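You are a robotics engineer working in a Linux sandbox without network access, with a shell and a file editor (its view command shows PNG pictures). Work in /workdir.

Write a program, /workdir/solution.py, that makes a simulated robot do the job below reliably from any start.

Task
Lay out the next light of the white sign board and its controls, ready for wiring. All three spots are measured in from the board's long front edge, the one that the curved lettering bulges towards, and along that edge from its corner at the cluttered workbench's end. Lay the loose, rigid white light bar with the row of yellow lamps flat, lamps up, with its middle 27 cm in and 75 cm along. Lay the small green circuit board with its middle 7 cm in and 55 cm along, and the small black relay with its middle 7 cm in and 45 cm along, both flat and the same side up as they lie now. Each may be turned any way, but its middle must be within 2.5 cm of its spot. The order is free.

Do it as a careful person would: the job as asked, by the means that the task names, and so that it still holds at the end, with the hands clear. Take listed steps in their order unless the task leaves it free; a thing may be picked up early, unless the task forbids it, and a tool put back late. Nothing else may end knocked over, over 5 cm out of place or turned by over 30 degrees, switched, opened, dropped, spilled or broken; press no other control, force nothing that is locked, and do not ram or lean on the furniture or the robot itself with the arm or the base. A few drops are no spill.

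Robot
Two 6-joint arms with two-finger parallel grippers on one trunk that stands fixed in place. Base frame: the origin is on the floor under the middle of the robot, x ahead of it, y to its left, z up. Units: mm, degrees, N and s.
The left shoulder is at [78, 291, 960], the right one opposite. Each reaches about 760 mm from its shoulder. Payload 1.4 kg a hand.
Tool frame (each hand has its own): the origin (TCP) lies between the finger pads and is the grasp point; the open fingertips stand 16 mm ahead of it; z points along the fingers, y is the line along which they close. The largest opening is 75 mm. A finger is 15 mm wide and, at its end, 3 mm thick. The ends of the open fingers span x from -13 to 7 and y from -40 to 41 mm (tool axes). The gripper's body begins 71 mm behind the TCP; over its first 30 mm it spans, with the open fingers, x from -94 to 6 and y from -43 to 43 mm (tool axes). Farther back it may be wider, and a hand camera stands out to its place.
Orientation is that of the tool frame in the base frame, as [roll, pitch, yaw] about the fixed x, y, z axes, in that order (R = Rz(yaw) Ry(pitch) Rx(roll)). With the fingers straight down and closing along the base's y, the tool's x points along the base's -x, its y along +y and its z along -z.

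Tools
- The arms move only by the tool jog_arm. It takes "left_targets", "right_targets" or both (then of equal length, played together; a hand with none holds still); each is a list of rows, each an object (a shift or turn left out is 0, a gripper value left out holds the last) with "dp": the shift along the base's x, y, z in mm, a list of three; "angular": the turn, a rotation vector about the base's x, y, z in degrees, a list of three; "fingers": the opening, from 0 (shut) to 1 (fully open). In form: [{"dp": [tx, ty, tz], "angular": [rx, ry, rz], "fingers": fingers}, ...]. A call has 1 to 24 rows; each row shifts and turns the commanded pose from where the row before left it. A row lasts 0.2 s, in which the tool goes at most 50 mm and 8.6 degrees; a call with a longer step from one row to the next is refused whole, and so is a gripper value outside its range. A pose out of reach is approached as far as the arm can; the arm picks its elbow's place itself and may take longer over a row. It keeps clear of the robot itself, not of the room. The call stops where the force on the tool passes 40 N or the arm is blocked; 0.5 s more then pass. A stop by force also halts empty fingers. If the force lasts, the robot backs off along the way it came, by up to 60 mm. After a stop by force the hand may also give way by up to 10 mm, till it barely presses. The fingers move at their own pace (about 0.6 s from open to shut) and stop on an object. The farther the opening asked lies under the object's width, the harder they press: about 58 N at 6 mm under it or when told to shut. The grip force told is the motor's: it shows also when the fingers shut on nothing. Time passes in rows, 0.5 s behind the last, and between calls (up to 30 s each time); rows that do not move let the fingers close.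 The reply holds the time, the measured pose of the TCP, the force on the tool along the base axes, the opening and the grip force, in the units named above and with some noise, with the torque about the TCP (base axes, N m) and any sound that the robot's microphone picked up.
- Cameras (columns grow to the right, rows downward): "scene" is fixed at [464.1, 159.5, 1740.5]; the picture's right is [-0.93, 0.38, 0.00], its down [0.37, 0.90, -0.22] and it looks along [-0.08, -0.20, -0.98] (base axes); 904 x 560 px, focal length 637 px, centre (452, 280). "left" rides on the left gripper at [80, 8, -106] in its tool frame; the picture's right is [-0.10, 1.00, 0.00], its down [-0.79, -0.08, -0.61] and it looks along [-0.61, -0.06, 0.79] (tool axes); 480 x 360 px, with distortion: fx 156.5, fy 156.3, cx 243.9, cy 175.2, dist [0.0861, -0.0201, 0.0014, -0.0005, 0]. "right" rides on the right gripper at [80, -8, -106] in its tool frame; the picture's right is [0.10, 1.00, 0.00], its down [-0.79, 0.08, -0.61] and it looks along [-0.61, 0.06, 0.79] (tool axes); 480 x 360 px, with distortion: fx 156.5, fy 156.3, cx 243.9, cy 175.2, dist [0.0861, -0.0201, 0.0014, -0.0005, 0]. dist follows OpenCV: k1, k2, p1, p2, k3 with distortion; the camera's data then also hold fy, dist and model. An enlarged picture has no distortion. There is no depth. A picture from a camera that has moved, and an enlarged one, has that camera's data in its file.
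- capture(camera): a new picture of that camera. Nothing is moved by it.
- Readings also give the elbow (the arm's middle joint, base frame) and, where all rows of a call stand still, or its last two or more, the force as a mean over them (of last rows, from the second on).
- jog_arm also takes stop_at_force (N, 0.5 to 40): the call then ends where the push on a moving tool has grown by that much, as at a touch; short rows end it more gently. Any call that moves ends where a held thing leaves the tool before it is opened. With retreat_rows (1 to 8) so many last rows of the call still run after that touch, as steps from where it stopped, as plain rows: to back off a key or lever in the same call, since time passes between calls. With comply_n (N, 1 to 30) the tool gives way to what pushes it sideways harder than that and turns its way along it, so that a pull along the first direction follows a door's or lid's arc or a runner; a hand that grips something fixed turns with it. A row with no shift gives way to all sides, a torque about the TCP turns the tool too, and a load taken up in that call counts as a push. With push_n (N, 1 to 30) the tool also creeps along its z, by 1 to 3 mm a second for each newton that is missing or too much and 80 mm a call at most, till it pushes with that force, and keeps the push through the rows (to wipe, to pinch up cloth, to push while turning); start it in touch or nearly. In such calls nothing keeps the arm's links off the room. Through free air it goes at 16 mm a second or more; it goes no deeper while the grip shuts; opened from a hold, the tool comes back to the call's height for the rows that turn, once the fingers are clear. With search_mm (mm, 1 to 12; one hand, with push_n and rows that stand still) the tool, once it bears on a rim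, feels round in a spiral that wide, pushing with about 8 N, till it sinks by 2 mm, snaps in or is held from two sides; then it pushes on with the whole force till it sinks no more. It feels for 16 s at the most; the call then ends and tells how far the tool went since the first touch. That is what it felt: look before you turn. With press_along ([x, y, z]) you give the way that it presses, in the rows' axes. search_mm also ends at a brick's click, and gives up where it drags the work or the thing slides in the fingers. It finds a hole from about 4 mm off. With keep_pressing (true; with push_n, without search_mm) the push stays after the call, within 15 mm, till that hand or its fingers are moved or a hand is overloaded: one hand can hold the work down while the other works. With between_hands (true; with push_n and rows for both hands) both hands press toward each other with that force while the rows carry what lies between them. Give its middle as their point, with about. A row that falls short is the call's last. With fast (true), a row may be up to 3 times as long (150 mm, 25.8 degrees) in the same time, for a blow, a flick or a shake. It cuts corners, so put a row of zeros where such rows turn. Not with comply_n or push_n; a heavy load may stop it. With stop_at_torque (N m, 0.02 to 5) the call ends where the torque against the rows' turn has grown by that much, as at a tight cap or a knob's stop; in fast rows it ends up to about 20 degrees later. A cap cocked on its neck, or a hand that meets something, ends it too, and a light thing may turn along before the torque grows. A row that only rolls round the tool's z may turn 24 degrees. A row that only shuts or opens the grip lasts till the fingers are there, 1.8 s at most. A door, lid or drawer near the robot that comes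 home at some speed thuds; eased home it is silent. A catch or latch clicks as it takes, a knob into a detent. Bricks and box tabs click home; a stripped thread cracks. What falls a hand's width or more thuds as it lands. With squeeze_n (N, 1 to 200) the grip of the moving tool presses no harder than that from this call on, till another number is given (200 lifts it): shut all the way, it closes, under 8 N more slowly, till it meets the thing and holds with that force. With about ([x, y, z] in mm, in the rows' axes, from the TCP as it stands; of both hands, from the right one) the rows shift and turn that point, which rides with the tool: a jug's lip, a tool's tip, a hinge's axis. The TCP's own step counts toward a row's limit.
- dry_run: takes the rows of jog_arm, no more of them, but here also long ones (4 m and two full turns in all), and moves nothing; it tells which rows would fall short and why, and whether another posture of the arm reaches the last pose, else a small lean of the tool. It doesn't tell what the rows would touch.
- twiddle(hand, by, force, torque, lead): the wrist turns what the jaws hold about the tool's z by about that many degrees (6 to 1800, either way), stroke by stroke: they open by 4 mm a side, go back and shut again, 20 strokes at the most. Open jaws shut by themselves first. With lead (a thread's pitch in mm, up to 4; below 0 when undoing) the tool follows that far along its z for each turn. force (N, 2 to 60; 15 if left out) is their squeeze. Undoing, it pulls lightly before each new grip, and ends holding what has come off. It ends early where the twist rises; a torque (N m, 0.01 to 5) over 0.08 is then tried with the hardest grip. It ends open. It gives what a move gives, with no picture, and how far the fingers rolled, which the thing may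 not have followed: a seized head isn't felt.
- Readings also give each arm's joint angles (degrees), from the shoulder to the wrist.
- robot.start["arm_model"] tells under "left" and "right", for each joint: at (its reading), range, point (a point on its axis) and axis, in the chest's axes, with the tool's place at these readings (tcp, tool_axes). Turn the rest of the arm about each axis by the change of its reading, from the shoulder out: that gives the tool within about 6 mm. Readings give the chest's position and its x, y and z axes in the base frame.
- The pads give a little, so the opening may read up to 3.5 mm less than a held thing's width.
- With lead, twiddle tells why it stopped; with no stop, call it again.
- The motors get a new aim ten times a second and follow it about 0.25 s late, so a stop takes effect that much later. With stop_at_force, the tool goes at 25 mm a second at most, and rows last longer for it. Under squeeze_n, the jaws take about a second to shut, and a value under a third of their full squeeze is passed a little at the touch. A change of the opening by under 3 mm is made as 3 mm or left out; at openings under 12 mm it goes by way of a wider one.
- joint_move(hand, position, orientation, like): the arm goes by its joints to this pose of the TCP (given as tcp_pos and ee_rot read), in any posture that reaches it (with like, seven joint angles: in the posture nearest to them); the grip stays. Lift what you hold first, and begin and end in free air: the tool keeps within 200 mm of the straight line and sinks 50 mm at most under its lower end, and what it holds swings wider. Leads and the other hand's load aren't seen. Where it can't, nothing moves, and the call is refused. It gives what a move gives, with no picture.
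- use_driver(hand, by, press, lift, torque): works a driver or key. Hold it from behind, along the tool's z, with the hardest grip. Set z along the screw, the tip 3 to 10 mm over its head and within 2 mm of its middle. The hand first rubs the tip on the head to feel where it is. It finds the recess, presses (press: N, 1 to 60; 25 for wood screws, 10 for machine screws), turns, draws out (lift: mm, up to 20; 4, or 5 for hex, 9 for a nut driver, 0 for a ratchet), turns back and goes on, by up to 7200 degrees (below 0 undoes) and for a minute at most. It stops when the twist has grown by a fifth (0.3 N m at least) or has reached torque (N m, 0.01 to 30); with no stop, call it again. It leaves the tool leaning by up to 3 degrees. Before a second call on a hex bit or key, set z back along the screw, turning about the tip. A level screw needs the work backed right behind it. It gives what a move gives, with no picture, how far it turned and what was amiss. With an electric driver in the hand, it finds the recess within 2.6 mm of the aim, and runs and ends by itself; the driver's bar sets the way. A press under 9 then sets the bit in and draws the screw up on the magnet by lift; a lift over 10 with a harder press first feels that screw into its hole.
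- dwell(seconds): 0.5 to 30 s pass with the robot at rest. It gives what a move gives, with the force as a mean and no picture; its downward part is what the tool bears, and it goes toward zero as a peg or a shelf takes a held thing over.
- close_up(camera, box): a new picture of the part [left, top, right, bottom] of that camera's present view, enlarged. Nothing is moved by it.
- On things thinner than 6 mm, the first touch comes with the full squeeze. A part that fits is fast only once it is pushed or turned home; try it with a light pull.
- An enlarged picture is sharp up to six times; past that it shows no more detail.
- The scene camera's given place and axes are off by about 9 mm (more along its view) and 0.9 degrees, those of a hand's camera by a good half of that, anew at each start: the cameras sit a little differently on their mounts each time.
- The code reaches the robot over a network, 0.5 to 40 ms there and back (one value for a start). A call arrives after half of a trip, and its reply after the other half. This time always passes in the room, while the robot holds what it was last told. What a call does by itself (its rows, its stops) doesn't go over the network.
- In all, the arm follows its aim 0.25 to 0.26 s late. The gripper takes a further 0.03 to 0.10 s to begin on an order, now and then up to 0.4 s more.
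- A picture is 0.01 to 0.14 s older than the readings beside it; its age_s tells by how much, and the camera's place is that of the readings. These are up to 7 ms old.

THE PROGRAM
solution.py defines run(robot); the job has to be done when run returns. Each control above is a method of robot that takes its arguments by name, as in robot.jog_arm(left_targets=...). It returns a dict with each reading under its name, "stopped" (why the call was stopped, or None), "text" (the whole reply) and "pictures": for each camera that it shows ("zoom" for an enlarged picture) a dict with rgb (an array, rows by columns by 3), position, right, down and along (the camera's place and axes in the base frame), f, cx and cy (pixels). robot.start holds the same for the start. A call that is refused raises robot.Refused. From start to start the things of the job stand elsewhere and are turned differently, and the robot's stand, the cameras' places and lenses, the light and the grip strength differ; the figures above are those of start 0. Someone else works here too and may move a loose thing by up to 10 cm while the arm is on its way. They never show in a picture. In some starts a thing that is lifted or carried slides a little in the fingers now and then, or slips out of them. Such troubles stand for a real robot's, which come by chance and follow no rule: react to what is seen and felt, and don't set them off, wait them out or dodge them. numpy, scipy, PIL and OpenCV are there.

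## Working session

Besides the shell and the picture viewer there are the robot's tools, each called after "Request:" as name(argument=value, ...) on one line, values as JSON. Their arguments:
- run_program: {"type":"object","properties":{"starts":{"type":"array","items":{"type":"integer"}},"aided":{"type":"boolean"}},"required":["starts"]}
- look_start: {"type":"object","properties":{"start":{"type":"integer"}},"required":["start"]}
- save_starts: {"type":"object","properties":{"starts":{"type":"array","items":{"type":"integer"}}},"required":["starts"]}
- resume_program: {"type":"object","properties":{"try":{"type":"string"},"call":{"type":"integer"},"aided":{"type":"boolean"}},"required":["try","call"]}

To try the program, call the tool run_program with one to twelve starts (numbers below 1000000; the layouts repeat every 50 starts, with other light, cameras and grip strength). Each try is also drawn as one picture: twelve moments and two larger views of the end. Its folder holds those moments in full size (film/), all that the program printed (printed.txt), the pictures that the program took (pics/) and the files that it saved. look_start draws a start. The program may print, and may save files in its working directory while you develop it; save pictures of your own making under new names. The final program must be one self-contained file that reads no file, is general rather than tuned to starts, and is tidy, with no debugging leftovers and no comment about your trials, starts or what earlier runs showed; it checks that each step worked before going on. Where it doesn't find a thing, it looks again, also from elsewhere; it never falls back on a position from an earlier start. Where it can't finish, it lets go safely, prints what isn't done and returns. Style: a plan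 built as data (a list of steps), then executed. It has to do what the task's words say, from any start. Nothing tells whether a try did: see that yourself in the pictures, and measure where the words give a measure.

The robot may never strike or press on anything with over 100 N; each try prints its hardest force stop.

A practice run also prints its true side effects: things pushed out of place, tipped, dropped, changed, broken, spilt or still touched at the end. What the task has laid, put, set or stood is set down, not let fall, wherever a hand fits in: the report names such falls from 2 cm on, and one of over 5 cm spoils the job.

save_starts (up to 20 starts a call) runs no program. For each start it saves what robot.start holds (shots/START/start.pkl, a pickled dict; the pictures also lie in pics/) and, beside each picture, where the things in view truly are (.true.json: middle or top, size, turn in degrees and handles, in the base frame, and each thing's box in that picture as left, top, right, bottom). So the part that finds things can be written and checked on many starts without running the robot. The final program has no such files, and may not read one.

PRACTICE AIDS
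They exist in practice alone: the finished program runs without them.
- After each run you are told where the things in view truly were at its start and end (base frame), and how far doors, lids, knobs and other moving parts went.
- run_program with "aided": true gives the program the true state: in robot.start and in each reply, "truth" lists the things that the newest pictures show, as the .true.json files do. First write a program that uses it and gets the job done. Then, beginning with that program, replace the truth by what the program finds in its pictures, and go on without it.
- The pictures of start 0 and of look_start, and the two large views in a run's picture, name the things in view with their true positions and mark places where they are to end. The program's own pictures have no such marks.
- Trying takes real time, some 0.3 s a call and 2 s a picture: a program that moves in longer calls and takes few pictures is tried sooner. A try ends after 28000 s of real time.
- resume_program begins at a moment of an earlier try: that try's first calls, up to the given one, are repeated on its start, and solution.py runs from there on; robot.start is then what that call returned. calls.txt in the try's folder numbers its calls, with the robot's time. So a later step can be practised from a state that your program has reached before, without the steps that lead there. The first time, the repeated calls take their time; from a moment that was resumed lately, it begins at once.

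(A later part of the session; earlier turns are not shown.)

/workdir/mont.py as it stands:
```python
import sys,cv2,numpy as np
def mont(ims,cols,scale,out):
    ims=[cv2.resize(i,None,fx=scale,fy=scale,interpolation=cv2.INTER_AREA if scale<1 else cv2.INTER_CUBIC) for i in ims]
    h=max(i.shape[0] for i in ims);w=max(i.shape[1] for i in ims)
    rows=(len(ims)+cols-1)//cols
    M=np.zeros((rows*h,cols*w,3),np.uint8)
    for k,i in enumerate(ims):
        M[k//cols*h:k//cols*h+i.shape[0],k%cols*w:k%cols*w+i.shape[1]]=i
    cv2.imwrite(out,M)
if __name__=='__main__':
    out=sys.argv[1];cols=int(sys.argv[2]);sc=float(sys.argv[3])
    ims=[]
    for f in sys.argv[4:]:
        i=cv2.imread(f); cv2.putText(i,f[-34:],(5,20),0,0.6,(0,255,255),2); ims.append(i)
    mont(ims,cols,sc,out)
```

View /workdir/my/r.png

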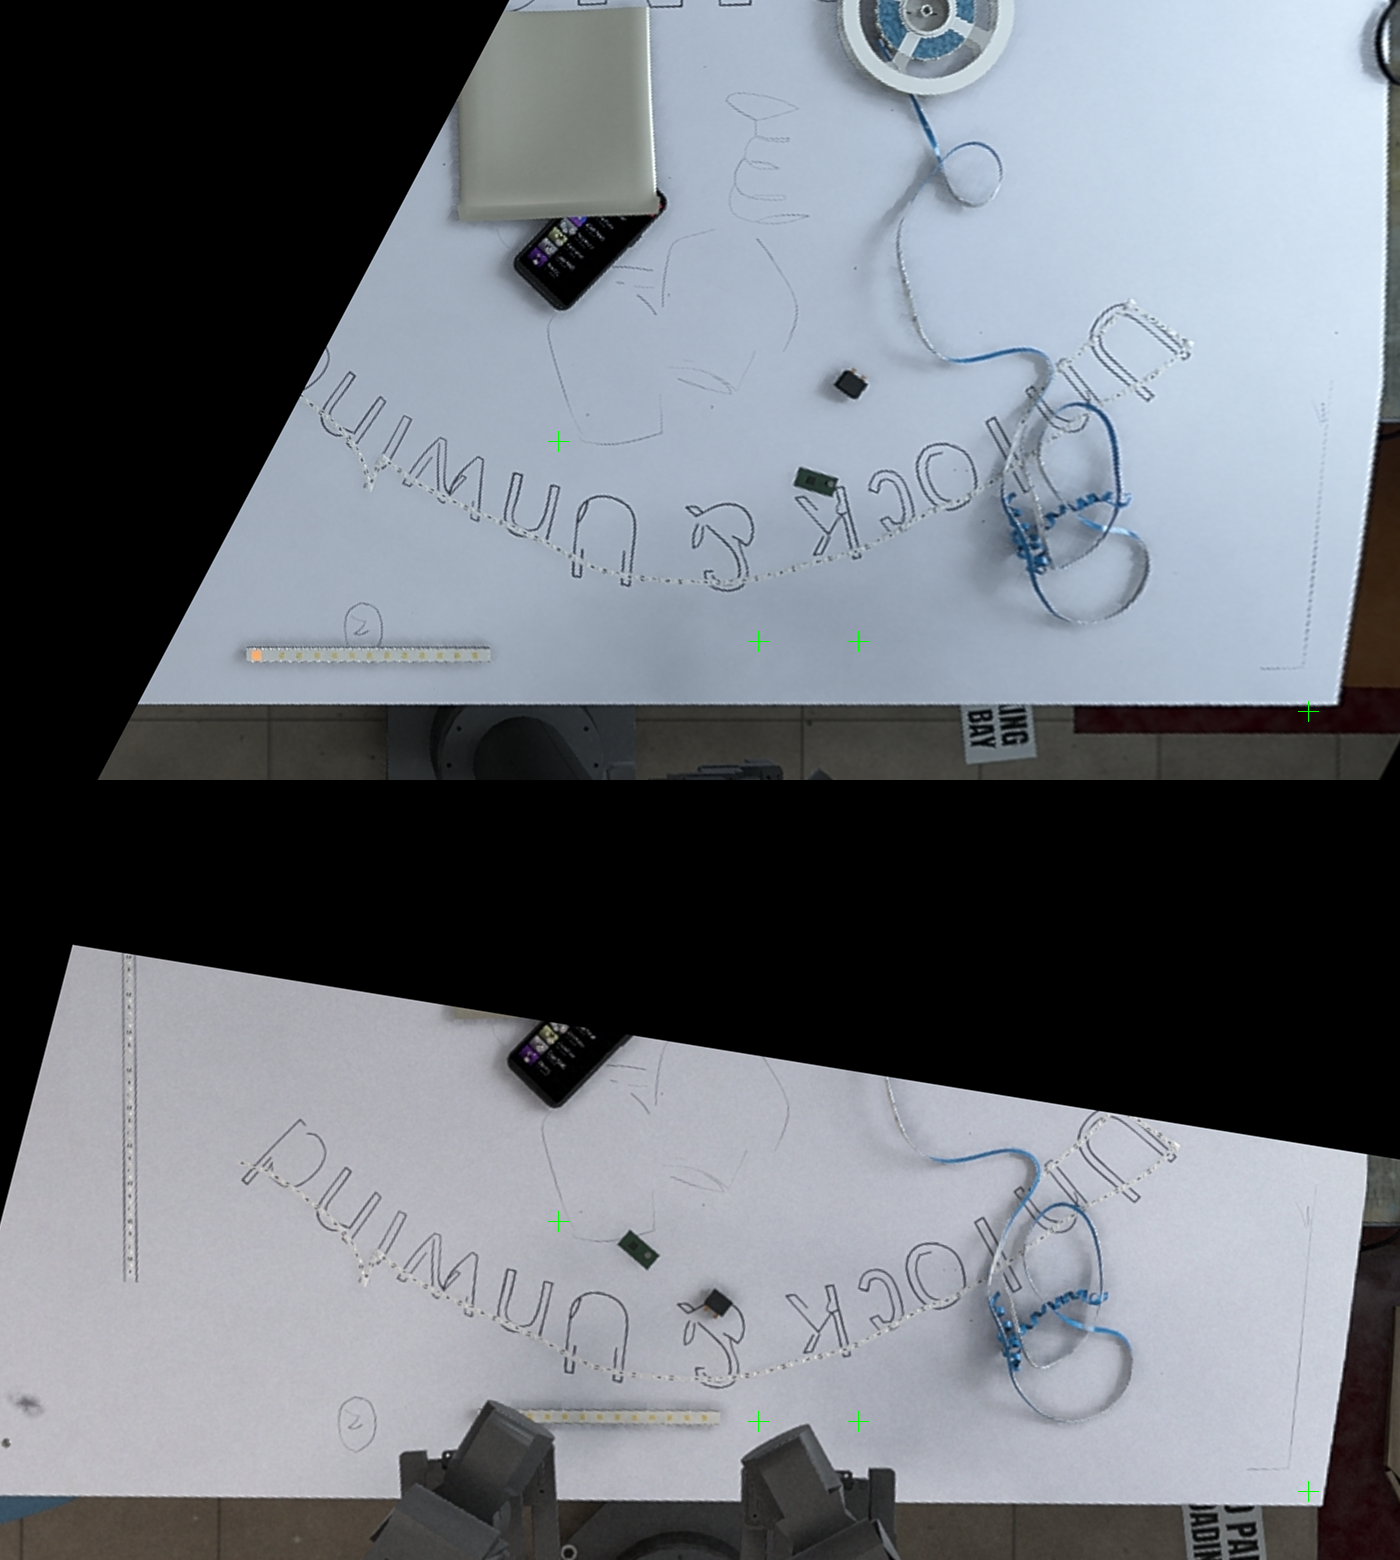

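```bash
cd /workdir; cat > probe_lib.py <<'E'
import numpy as np,pickle
from scipy.spatial.transform import Rotation as Rot
def toolR(yaw,lean,roll=0):
    return (Rot.from_euler('z',yaw,degrees=True)*Rot.from_euler('y',-lean,degrees=True)).as_matrix()@np.diag([-1.,1,-1])@Rot.from_euler('z',roll,degrees=True).as_matrix()
class H:
    def __init__(s,robot):
        s.r=robot;s.last=robot.start;s.log=[]
    def pose(s,h):
        return np.array(s.last[h+'_tcp_pos']),Rot.from_euler('xyz',s.last[h+'_ee_rot'],degrees=True).as_matrix()
    def show(s,h,tag=''):
        l=s.last
        print(tag,'t',l['time'],l[h+'_tcp_pos'],l[h+'_ee_rot'],'F',l[h+'_wrist_force'],'op',l[h+'_opening'],l[h+'_grip_force'],'q',l[h+'_joint angles'],l['stopped'],list(l.get('pictures',{})))
    def jog(s,h,rows,**k):
        s.last=s.r.jog_arm(**{h+'_targets':rows},**k);return s.last
    def go(s,h,p,R,fingers=None,step=40,tag='',**k):
        p0,R0=s.pose(h);d=np.array(p)-p0;w=Rot.from_matrix(R@R0.T).as_rotvec(degrees=True)
        n=int(max(1,np.ceil(np.linalg.norm(d)/step),np.ceil(np.linalg.norm(w)/8)))
        row={'dp':(d/n).tolist(),'angular':(w/n).tolist()}
        if fingers is not None: row['fingers']=fingers
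        while n>0:
            s.jog(h,[row]*min(n,24),**k);n-=24
        p0,R0=s.pose(h)
        s.show(h,tag);print('     err',np.round(p0-p,1),np.round(Rot.from_matrix(R0@R.T).as_rotvec(degrees=True),1))
    def cap(s,c,tag,box=None):
        r=s.r.capture(camera=c) if box is None else s.r.close_up(camera=c,box=box)
        p=r['pictures'][c if box is None else 'zoom']
        s.log.append((tag,c,p,{k:v for k,v in s.last.items() if k!='pictures'}))
        pickle.dump(s.log,open('log.pkl','wb'))
        return r
E
cat probe_lib.py > solution.py; cat >> solution.py <<'E'
def run(robot):
    h=H(robot)
    for i in range(2):
        h.jog('left',[{}]);h.show('left','still')
    print(h.last['text']); print(h.last.keys())
    for d in [2,2,2,-2,-2,-2]:
        h.jog('left',[{'dp':[0,0,d]}]);h.show('left',f'dz{d}')
    for d in [2,2,2,-2,-2,-2]:
        h.jog('left',[{'dp':[0,d,0]}]);h.show('left',f'dy{d}')
    for i in range(3): h.go('left',[520,200,1100],toolR(-10,85))
    r=h.cap('scene','horiz');print(r['text'],r.keys())
    h.go('left',[520,200,1100],toolR(-10,85,90))
    h.cap('scene','horiz90')
    h.cap('scene','horiz90z',[250,250,700,530])
    h.go('left',[520,200,1100],toolR(-10,85,90),fingers=0)
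    h.cap('scene','horiz90z',[250,250,700,530])
    h.cap('left','closed')
    h.go('left',[300,450,1000],toolR(30,0),fingers=1)
    for i in range(2): h.go('right',[400,-520,1000],toolR(-30,0))
    h.cap('right','corner')
    r=h.cap('right','cornerz',[120,60,360,240]);print({k:v for k,v in r['pictures']['zoom'].items() if k!='rgb'},r['pictures']['zoom']['rgb'].shape)
    h.go('right',[250,-520,1000],toolR(-30,0))
    h.cap('scene','clear')
    r=h.cap('scene','clearz',[300,280,450,390]);print({k:v for k,v in r['pictures']['zoom'].items() if k!='rgb'},r['pictures']['zoom']['rgb'].shape)
    h.cap('scene','clearz',[440,330,600,520])
    # touches
    h.go('left',[430,380,950],toolR(10,0),fingers=0.5)
    for i in range(2):h.go('left',[430,380,865],toolR(10,0))
    h.cap('left','above')
    for i in range(14):
        h.jog('left',[{'dp':[0,0,-3]}]);h.show('left','step')
    h.cap('left','touch')
    h.jog('left',[{'dp':[0,0,40]}]);h.show('left','up')
    h.jog('left',[{'dp':[0,0,-5]}]*12,stop_at_force=5);h.show('left','saf');print(h.last['text'])
    h.jog('left',[{}]);h.show('left','still')
    h.jog('left',[{'dp':[0,0,40]}]*2);h.show('left','up')
    for lean,x in [(30,560),(45,640),(52,660),(60,680)]:
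        for i in range(2):h.go('left',[x,330,900],toolR(3,lean),tag=f'lean{lean}')
        h.jog('left',[{'dp':[0,0,-5]}]*18,stop_at_force=8);h.show('left','saf')
        h.cap('left',f'lean{lean}')
        h.jog('left',[{'dp':[0,0,30]}]*2);h.show('left','up')
E
```

```text
(no output)
```

Request:
run_program(starts=[0])

```text
start 0: the program ran to its end; ended at 71 s after 76 calls; force stops 0; side effects: none; picture: runs/003_start0/film.png
truly, at the start (base frame, mm): small green circuit board middle [590.0, -11.0, 824.0], turned 86.0 degrees; sign board top [740.0, 0.0, 820.0], turned -90.0 degrees; small black relay middle [493.0, -6.0, 824.0], turned -14.0 degrees; warm white light bar middle [387.0, 179.0, 823.0], turned -90.0 degrees; curled blue liner scrap middle [505.0, -319.0, 834.0], its own corners [[538.0, -392.0, 837.0], [535.0, -289.0, 829.0], [539.0, -287.0, 827.0], [538.0, -387.0, 837.0]], 66% lying open; self-adhesive light strip middle [633.0, -290.0, 829.0], its own corners [[602.0, -295.0, 821.0], [981.0, -155.0, 823.0], [981.0, -155.0, 829.0], [600.0, -300.0, 821.0]], 98% lying open; blue backing liner middle [635.0, -290.0, 829.0], its own corners [[562.0, -279.0, 826.0], [980.0, -154.0, 823.0], [980.0, -154.0, 829.0], [561.0, -283.0, 822.0]], 99% lying open
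truly, at the end (base frame, mm): small green circuit board middle [590.0, -11.0, 824.0], turned 86.0 degrees; sign board top [740.0, 0.0, 820.0], turned -90.0 degrees; small black relay middle [493.0, -6.0, 824.0], turned -14.0 degrees; warm white light bar middle [387.0, 179.0, 823.0], turned -90.0 degrees; black smartphone middle [793.0, 127.0, 825.0], turned -134.0 degrees; silver foil pouch middle [915.0, 162.0, 825.0]; curled blue liner scrap middle [505.0, -319.0, 834.0], its own corners [[538.0, -392.0, 837.0], [535.0, -289.0, 829.0], [539.0, -287.0, 827.0], [538.0, -387.0, 837.0]], 66% lying open
4] [179.6, 29.4, -177.4] F [-1.1, 0.3, -3.5] op 38.0 0.2 q [-3.2, 35.5, 0.0, 80.6, 34.5, 90.1, -0.5] None []
lean45 t 52.5 [640.4, 330.9, 912.0] [179.9, 45.8, -177.0] F [4.1, -0.3, 0.3] op 38.0 0.2 q [-3.0, 40.7, 0.0, 74.3, 19.2, 90.1, 0.0] None []
     err [ 0.4  0.9 12. ] [ 0.1 -0.8  0.1]
lean45 t 53.2 [641.6, 330.6, 905.7] [180.0, 45.9, -176.8] F [0.6, 0.0, 2.1] op 38.0 0.0 q [-3.0, 41.3, 0.0, 74.7, 18.1, 90.1, 0.2] None []
     err [1.6 0.6 5.7] [ 0.  -0.9  0.2]
saf t 57.2 [645.7, 331.4, 840.4] [-179.9, 46.7, -176.7] F [-0.7, -0.1, 0.1] op 38.0 0.2 q [-3.1, 46.7, 0.0, 81.4, 5.2, 90.0, 0.1] stopped in row 17 (left hand): the force on the tool changed by as much as was asked; the commanded pose now lies on the row's line, as far along as the tool got []
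up t 58.1 [643.9, 330.1, 888.8] [-179.9, 45.7, -176.8] F [-0.7, 0.1, -3.6] op 38.0 0.0 q [-3.0, 42.9, 0.0, 75.8, 15.6, 90.1, 0.2] None []
lean52 t 58.9 [662.0, 332.0, 902.3] [-179.9, 51.8, -176.7] F [7.2, 0.1, 1.0] op 38.0 0.2 q [-3.0, 42.6, 0.0, 77.1, 8.6, 90.1, 0.1] None []
     err [2.  2.  2.3] [-0.1  0.2  0.2]
lean52 t 59.6 [659.2, 330.4, 898.4] [-179.9, 51.8, -177.0] F [7.3, -0.1, -0.1] op 38.0 0.1 q [-2.9, 42.1, 0.0, 78.7, 7.3, 90.0, 0.1] None []
     err [-0.8  0.4 -1.6] [-0.1  0.2 -0.1]
saf t 64.1 [665.1, 331.2, 839.9] [-179.8, 55.0, -176.9] F [-0.1, -0.1, 0.4] op 38.0 0.0 q [-3.0, 47.6, 0.0, 85.7, -8.3, 89.9, 0.1] stopped in row 18 (left hand): the force on the tool changed by as much as was asked; the commanded pose now lies on the row's line, as far along as the tool got []
up t 65.0 [664.1, 330.8, 888.7] [-179.8, 54.0, -176.9] F [0.0, -0.8, -3.0] op 38.0 0.1 q [-2.9, 42.9, 0.0, 81.2, 1.8, 89.9, 0.1] None []
lean60 t 65.7 [681.9, 330.8, 906.4] [-179.9, 60.2, -177.0] F [4.2, 0.4, 0.2] op 38.0 0.1 q [-2.8, 43.0, 0.0, 81.5, -4.7, 90.0, 0.1] None []
     err [1.9 0.8 6.4] [-0.  -0.2 -0.1]
lean60 t 66.5 [679.3, 330.4, 899.9] [-179.8, 60.1, -177.0] F [4.5, 0.4, 0.8] op 38.0 0.1 q [-2.8, 43.0, 0.0, 83.0, -6.1, 90.0, 0.1] None []
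     err [-0.7  0.4 -0.1] [-0.1 -0.1 -0.2]
saf t 69.8 [680.5, 330.6, 852.3] [-179.9, 61.4, -177.1] F [-0.8, -0.3, -0.9] op 38.0 0.0 q [-2.8, 47.9, 0.0, 87.1, -16.4, 90.0, 0.0] stopped in row 14 (left hand): the force on the tool changed by as much as was asked; the commanded pose now lies on the row's line, as far along as the tool got []
up t 70.7 [675.7, 330.0, 900.9] [-179.9, 60.1, -177.1] F [-0.5, -0.1, -3.3] op 38.0 0.1 q [-2.8, 42.1, 0.0, 84.2, -6.4, 90.0, 0.1] None []
```

```bash
cd /workdir; ls runs/003_start0 runs/003_start0/pics | head -60; cut -c1-210 runs/003_start0/printed.txt | head -100
```

```text
runs/003_start0:
calls.txt
film
film.png
log.pkl
pics
printed.txt
solution.py

runs/003_start0/pics:
000_left.json
000_left.png
000_right.json
000_right.png
000_scene.json
000_scene.png
020_scene.json
020_scene.png
022_scene.json
022_scene.png
023_zoom.json
023_zoom.png
025_zoom.json
025_zoom.png
026_left.json
026_left.png
031_right.json
031_right.png
032_zoom.json
032_zoom.png
034_scene.json
034_scene.png
035_zoom.json
035_zoom.png
036_zoom.json
036_zoom.png
040_left.json
040_left.png
057_left.json
057_left.png
067_left.json
067_left.png
073_left.json
073_left.png
079_left.json
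079_left.png
085_left.json
085_left.png
still t 0.7 [296.8, 156.0, 985.3] [179.8, 0.4, -180.0] F [0.2, 0.0, 0.2] op 75.1 0.2 q [27.4, 9.2, 0.0, 93.4, 77.2, 90.4, 27.4] None []
still t 1.4 [296.8, 156.0, 985.3] [179.8, 0.4, -180.0] F [0.0, -0.6, 0.0] op 75.1 0.0 q [27.4, 9.2, 0.0, 93.4, 77.2, 90.4, 27.4] None []
time: 1.4
left_tcp_pos: [296.8, 156.0, 985.3]
left_ee_rot: [179.8, 0.4, -180.0]
left_wrist_force: [0.0, -0.6, 0.0]
left_mean force: [0.13, 0.17, -0.02]
left_wrist_torque: [0.0, -0.03, -0.02]
left_opening: 75.1
left_grip_force: 0.0
left_joint angles: [27.4, 9.2, 0.0, 93.4, 77.2, 90.4, 27.4]
left_elbow: [115.0, 271.1, 1220.9]
right_tcp_pos: [304.6, -134.4, 985.5]
right_ee_rot: [179.5, 0.0, -179.9]
right_wrist_force: [-0.8, -0.5, 1.0]
right_mean force: [0.2, 0.02, 0.31]
right_wrist_torque: [0.02, 0.03, -0.03]
right_opening: 75.1
right_grip_force: 0.1
right_joint angles: [29.7, 13.0, 0.0, 88.8, 77.9, 89.6, 29.6]
right_elbow: [128.9, -260.9, 1217.1]
left joints allow a turn about the tool's z of: [150.0, -90.0]
chest position: [0.1, 0.0, 960.0]
chest axes: [[1.0, 0.0, 0.0], [0.0, 1.0, 0.0], [0.0, 0.0, 1.0]]
dict_keys(['stopped', 'text', 'time', 'left_tcp_pos', 'left_ee_rot', 'left_wrist_force', 'left_mean force', 'left_wrist_torque', 'left_opening', 'left_grip_force', 'left_joint angles', 'left_elbow', 'right_tcp_
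dz2 t 2.2 [295.8, 156.5, 985.5] [179.6, 0.2, 180.0] F [-1.3, 1.2, -1.6] op 75.1 0.1 q [27.4, 9.2, 0.0, 93.4, 77.4, 90.4, 27.4] None []
dz2 t 2.9 [295.8, 156.4, 987.8] [179.7, 0.3, 180.0] F [-1.9, 0.2, -2.2] op 75.1 0.0 q [27.4, 9.2, 0.0, 92.9, 77.9, 90.4, 27.4] None []
dz2 t 3.6 [295.6, 156.3, 989.5] [179.7, 0.3, 180.0] F [-1.6, 1.2, -2.3] op 75.1 0.0 q [27.4, 9.2, 0.0, 92.5, 78.3, 90.4, 27.4] None []
dz-2 t 4.3 [296.0, 156.1, 989.4] [179.7, 0.3, 180.0] F [-1.0, 0.6, 0.0] op 75.1 0.1 q [27.4, 9.2, 0.0, 92.5, 78.2, 90.4, 27.4] None []
dz-2 t 5.0 [296.9, 155.3, 988.9] [179.8, 0.6, 179.9] F [3.7, -0.4, 2.4] op 75.1 0.0 q [27.5, 9.1, 0.0, 92.5, 77.9, 90.4, 27.4] None []
dz-2 t 5.7 [296.4, 156.1, 986.6] [179.7, 0.4, -180.0] F [1.6, -0.6, 1.6] op 75.1 0.0 q [27.4, 9.2, 0.0, 93.1, 77.6, 90.4, 27.4] None []
dy2 t 6.4 [296.9, 157.2, 985.9] [179.7, 0.4, -179.9] F [4.6, -3.7, 2.1] op 75.1 0.2 q [27.2, 9.1, 0.0, 93.3, 77.4, 90.4, 27.3] None []
dy2 t 7.1 [297.1, 158.7, 985.9] [179.7, 0.3, 180.0] F [2.2, -1.3, 1.1] op 75.1 0.1 q [26.9, 9.1, 0.0, 93.4, 77.3, 90.4, 26.9] None []
dy2 t 7.8 [296.8, 160.6, 984.6] [179.6, 0.1, -180.0] F [2.9, -2.1, 0.9] op 75.1 0.0 q [26.7, 9.1, 0.0, 93.7, 77.3, 90.4, 26.6] None []
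dy-2 t 8.5 [296.2, 159.9, 984.8] [179.6, 0.1, 179.9] F [1.9, -1.4, 0.2] op 75.1 0.0 q [26.8, 9.1, 0.0, 93.7, 77.3, 90.4, 26.7] None []
dy-2 t 9.2 [296.3, 159.1, 984.4] [179.6, 0.2, 179.9] F [2.3, -0.2, 0.4] op 75.1 0.0 q [27.0, 9.1, 0.0, 93.7, 77.2, 90.4, 26.8] None []
dy-2 t 9.9 [296.3, 158.0, 984.3] [179.6, 0.2, 179.9] F [-0.9, 1.5, -1.5] op 75.1 0.0 q [27.1, 9.1, 0.0, 93.7, 77.2, 90.4, 27.1] None []
 t 12.7 [518.7, 197.2, 1105.0] [-176.0, 85.6, 174.1] F [-0.1, -0.6, 2.8] op 75.1 0.1 q [14.1, -7.0, 0.0, 123.3, -21.9, 94.2, 0.6] None []
     err [-1.3 -2.8  5. ] [-0.4 -0.5  0.1]
 t 13.4 [520.0, 200.4, 1102.7] [178.4, 85.5, 168.2] F [0.5, -1.1, 1.7] op 75.1 0.1 q [13.3, -6.8, 0.0, 123.5, -22.2, 93.2, 0.1] None []
     err [0.  0.4 2.7] [ 0.  -0.5 -0.2]
 t 14.1 [520.5, 199.5, 1098.6] [-179.2, 85.0, 170.7] F [3.5, -1.2, 2.4] op 75.1 0.1 q [13.4, -6.4, 0.0, 123.6, -22.2, 93.3, 0.4] None []
     err [ 0.5 -0.5 -1.4] [-0.1  0.  -0.1]
taken dict_keys(['stopped', 'text', 'taken', 'pictures'])
 t 17.0 [520.4, 201.3, 1098.9] [94.7, 0.4, 80.8] F [-1.0, -0.1, 2.1] op 75.1 0.2 q [21.8, -2.4, 0.0, 130.6, -33.4, 102.5, -88.6] None []
     err [ 0.4  1.3 -1.1] [-0.4 -0.2  0.8]
 t 18.3 [521.2, 199.5, 1098.2] [94.9, -0.3, 80.2] F [0.2, 0.2, 0.8] op 0.0 44.9 q [21.8, -2.2, 0.0, 130.6, -33.4, 102.0, -89.3] None []
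     err [ 1.2 -0.5 -1.8] [ 0.3 -0.2  0.2]
 t 22.4 [297.3, 448.3, 998.1] [-179.6, 0.3, -150.8] F [-5.9, -3.7, -4.3] op 75.1 0.1 q [-31.8, 11.1, 0.0, 88.2, 80.3, 89.6, -2.6] None []
     err [-2.7 -1.7 -1.9] [-0.2 -0.5 -0.8]
 t 24.7 [384.8, -462.0, 996.9] [-179.8, 0.9, 154.4] F [-9.5, 4.8, -4.9] op 75.1 0.0 q [-26.3, 31.1, 0.0, 60.9, 87.2, 90.2, -0.7] None []
     err [-15.2  58.   -3.1] [-0.6 -0.7  4.4]
 t 25.4 [386.9, -465.3, 995.2] [-179.8, 0.8, 154.3] F [-3.9, 3.0, -2.3] op 75.1 0.1 q [-26.6, 31.9, 0.0, 59.9, 87.3, 90.2, -0.9] None []
     err [-13.1  54.7  -4.8] [-0.6 -0.6  4.3]
{'position': array([ 310.5, -437.6, 1100.1]), 'right': array([ 0.3453,  0.9385, -0.0055]), 'down': array([ 0.7353, -0.2669,  0.623 ]), 'along': array([ 0.5831, -0.2192, -0.7822]), 'f': 320.0, 'cx': 246.8, 'cy':
 t 26.8 [249.5, -520.9, 998.4] [180.0, -0.9, 149.7] F [3.8, -3.4, 2.9] op 75.1 0.1 q [-46.8, 14.4, 0.0, 84.3, 82.2, 90.2, -16.5] None []
     err [-0.5 -0.9 -1.6] [ 0.5  0.8 -0.3]
{'position': array([ 464.1,  159.5, 1740.5]), 'right': array([-0.9259,  0.3778,  0.    ]), 'down': array([ 0.3684,  0.903 , -0.2211]), 'along': array([-0.0835, -0.2047, -0.9753]), 'f': 3243.8, 'cx': 844.0, 'cy'
 t 28.2 [431.1, 381.0, 952.7] [-179.6, 0.2, -169.1] F [-9.0, -2.1, -3.7] op 38.0 0.1 q [-12.3, 35.0, 0.0, 65.0, 79.8, 89.6, -1.4] None []
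     err [1.1 1.  2.7] [-0.4 -0.3  0.9]
 t 29.3 [432.8, 382.0, 866.7] [180.0, 0.5, -170.2] F [0.1, 0.5, 2.2] op 38.0 0.0 q [-12.1, 37.1, 0.0, 81.1, 61.2, 90.0, -2.3] None []
     err [2.8 2.  1.7] [ 0.1 -0.5 -0.2]
 t 30.0 [428.3, 380.0, 862.1] [-179.9, -0.3, -170.1] F [0.6, 1.0, 1.8] op 38.0 0.0 q [-12.0, 37.2, 0.0, 82.3, 60.9, 90.0, -2.1] None []
     err [-1.7  0.  -2.9] [-0.2  0.3 -0.1]
step t 30.8 [428.9, 379.3, 861.1] [-180.0, -0.2, -170.1] F [0.9, 0.1, 2.3] op 38.0 0.0 q [-11.9, 37.2, 0.0, 82.4, 60.5, 90.0, -2.0] None []
step t 31.5 [429.1, 379.0, 858.6] [180.0, 0.0, -170.1] F [-0.5, 0.1, 1.6] op 38.0 0.1 q [-11.9, 37.2, 0.0, 82.9, 59.9, 90.0, -2.0] None []
step t 32.2 [428.4, 379.1, 855.4] [180.0, -0.1, -170.1] F [0.1, 0.8, 1.4] op 38.0 0.0 q [-11.9, 37.4, 0.0, 83.5, 59.3, 90.0, -2.0] None []
step t 32.9 [428.5, 378.9, 853.3] [180.0, -0.1, -170.1] F [1.1, 0.6, 1.7] op 38.0 0.0 q [-11.9, 37.5, 0.0, 83.7, 58.9, 90.0, -2.0] None []
step t 33.6 [429.2, 379.0, 849.9] [180.0, 0.0, -170.1] F [-0.6, -0.1, 1.7] op 38.0 0.1 q [-11.8, 37.8, 0.0, 84.0, 58.2, 90.0, -2.0] None []
step t 34.3 [429.1, 379.2, 846.6] [180.0, -0.1, -170.1] F [1.1, 0.3, 1.4] op 38.0 0.1 q [-11.9, 38.1, 0.0, 84.4, 57.6, 90.0, -2.0] None []
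step t 35.0 [429.2, 378.9, 843.3] [180.0, 0.0, -170.1] F [2.4, 1.1, 2.6] op 38.0 0.0 q [-11.9, 38.3, 0.0, 84.8, 57.0, 90.0, -2.0] None []
step t 35.7 [429.6, 379.0, 840.1] [180.0, 0.0, -170.1] F [4.4, 0.8, 1.0] op 38.0 0.0 q [-11.9, 38.6, 0.0, 85.1, 56.3, 90.0, -2.0] None []
step t 36.4 [429.4, 378.8, 837.0] [180.0, -0.1, -170.1] F [0.2, 1.6, 1.3] op 38.0 0.0 q [-11.8, 38.9, 0.0, 85.3, 55.8, 90.0, -1.9] None []
step t 37.1 [429.1, 378.8, 835.6] [180.0, 0.0, -170.1] F [0.9, 0.4, 4.0] op 38.0 0.0 q [-11.8, 38.9, 0.0, 85.6, 55.5, 90.0, -2.0] None []
step t 37.9 [429.3, 378.7, 835.4] [180.0, 0.0, -170.1] F [-1.7, 0.1, 3.7] op 38.0 0.0 q [-11.8, 39.0, 0.0, 85.6, 55.4, 90.0, -1.9] None []
step t 38.6 [429.4, 378.8, 835.3] [180.0, 0.0, -170.1] F [2.0, 1.0, 7.1] op 38.0 0.1 q [-11.8, 39.0, 0.0, 85.6, 55.4, 90.0, -2.0] None []
step t 39.3 [429.4, 378.8, 835.1] [180.0, 0.0, -170.1] F [-0.1, 0.7, 6.5] op 38.0 0.1 q [-11.8, 39.0, 0.0, 85.7, 55.3, 90.0, -2.0] None []
step t 40.0 [429.7, 378.9, 834.8] [180.0, 0.0, -170.1] F [3.3, 1.0, 9.0] op 38.0 0.1 q [-11.8, 39.0, 0.0, 85.7, 55.3, 90.0, -2.0] None []
up t 40.7 [423.3, 377.4, 847.9] [-179.9, -2.2, -170.1] F [-1.2, 0.2, -3.5] op 38.0 0.1 q [-11.8, 38.8, 0.0, 83.4, 60.1, 90.0, -1.9] None []
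saf t 42.7 [428.6, 379.3, 836.2] [180.0, -0.3, -170.0] F [1.6, -0.2, -0.2] op 38.0 0.0 q [-11.9, 39.0, 0.0, 85.3, 56.0, 90.0, -1.9] stopped in row 7 (left hand): the force on the tool changed by as much as was 
time: 42.7
left_tcp_pos: [428.6, 379.3, 836.2]
left_ee_rot: [180.0, -0.3, -170.0]
left_wrist_force: [1.6, -0.2, -0.2]
left_wrist_torque: [-0.05, 0.06, 0.02]
left_opening: 38.0
left_grip_force: 0.0
left_joint angles: [-11.9, 39.0, 0.0, 85.3, 56.0, 90.0, -1.9]
left_elbow: [241.9, 338.1, 1165.1]
right_tcp_pos: [248.8, -520.5, 998.8]
right_ee_rot: [180.0, -0.9, 149.7]
right_wrist_force: [0.2, -0.9, -0.7]
right_wrist_torque: [-0.02, 0.02, 0.02]
right_opening: 75.1
right_grip_force: 0.1
right_joint angles: [-46.8, 14.2, 0.0, 84.5, 82.2, 90.2, -16.5]
right_elbow: [118.1, -362.0, 1216.0]
left joints allow a turn about the tool's z of: [120.0, -120.0]
chest position: [0.1, 0.0, 960.0]
chest axes: [[1.0, 0.0, 0.0], [0.0, 1.0, 0.0], [0.0, 0.0, 1.0]]
```

```bash
cd /workdir; P=runs/003_start0/pics; python3 -c "
import pickle
for t,c,p,l in pickle.load(open('runs/003_start0/log.pkl','rb')): print(t,c,p['rgb'].shape,p['f'],p['cx'],p['cy'])
"; python3 mont.py my/a.png 2 0.9 $P/020_scene.png $P/022_scene.png $P/023_zoom.png $P/025_zoom.png;  python3 mont.py my/b.png 4 1 $P/026_left.png $P/031_right.png $P/040_left.png $P/057_left.png $P/067_left.png $P/073_left.png $P/079_left.png $P/085_left.png; python3 mont.py my/c.png 2 1 $P/032_zoom.png $P/034_scene.png $P/035_zoom.png $P/036_zoom.png
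```

```text
horiz scene (560, 904, 3) 637.2 452.0 280.0
horiz90 scene (560, 904, 3) 637.2 452.0 280.0
horiz90z scene (560, 904, 3) 1274.4 406.0 60.0
horiz90z scene (560, 904, 3) 1274.4 406.0 60.0
closed left (360, 480, 3) 156.5 243.9 175.2
corner right (360, 480, 3) 156.5 243.9 175.2
cornerz right (358, 480, 3) 320.0 246.8 227.7
clear scene (560, 904, 3) 637.2 452.0 280.0
clearz scene (560, 904, 3) 3243.8 844.0 0.0
clearz scene (560, 904, 3) 1878.0 251.6 -147.4
above left (360, 480, 3) 156.5 243.9 175.2
touch left (360, 480, 3) 156.5 243.9 175.2
lean30 left (360, 480, 3) 156.5 243.9 175.2
lean45 left (360, 480, 3) 156.5 243.9 175.2
lean52 left (360, 480, 3) 156.5 243.9 175.2
lean60 left (360, 480, 3) 156.5 243.9 175.2
```

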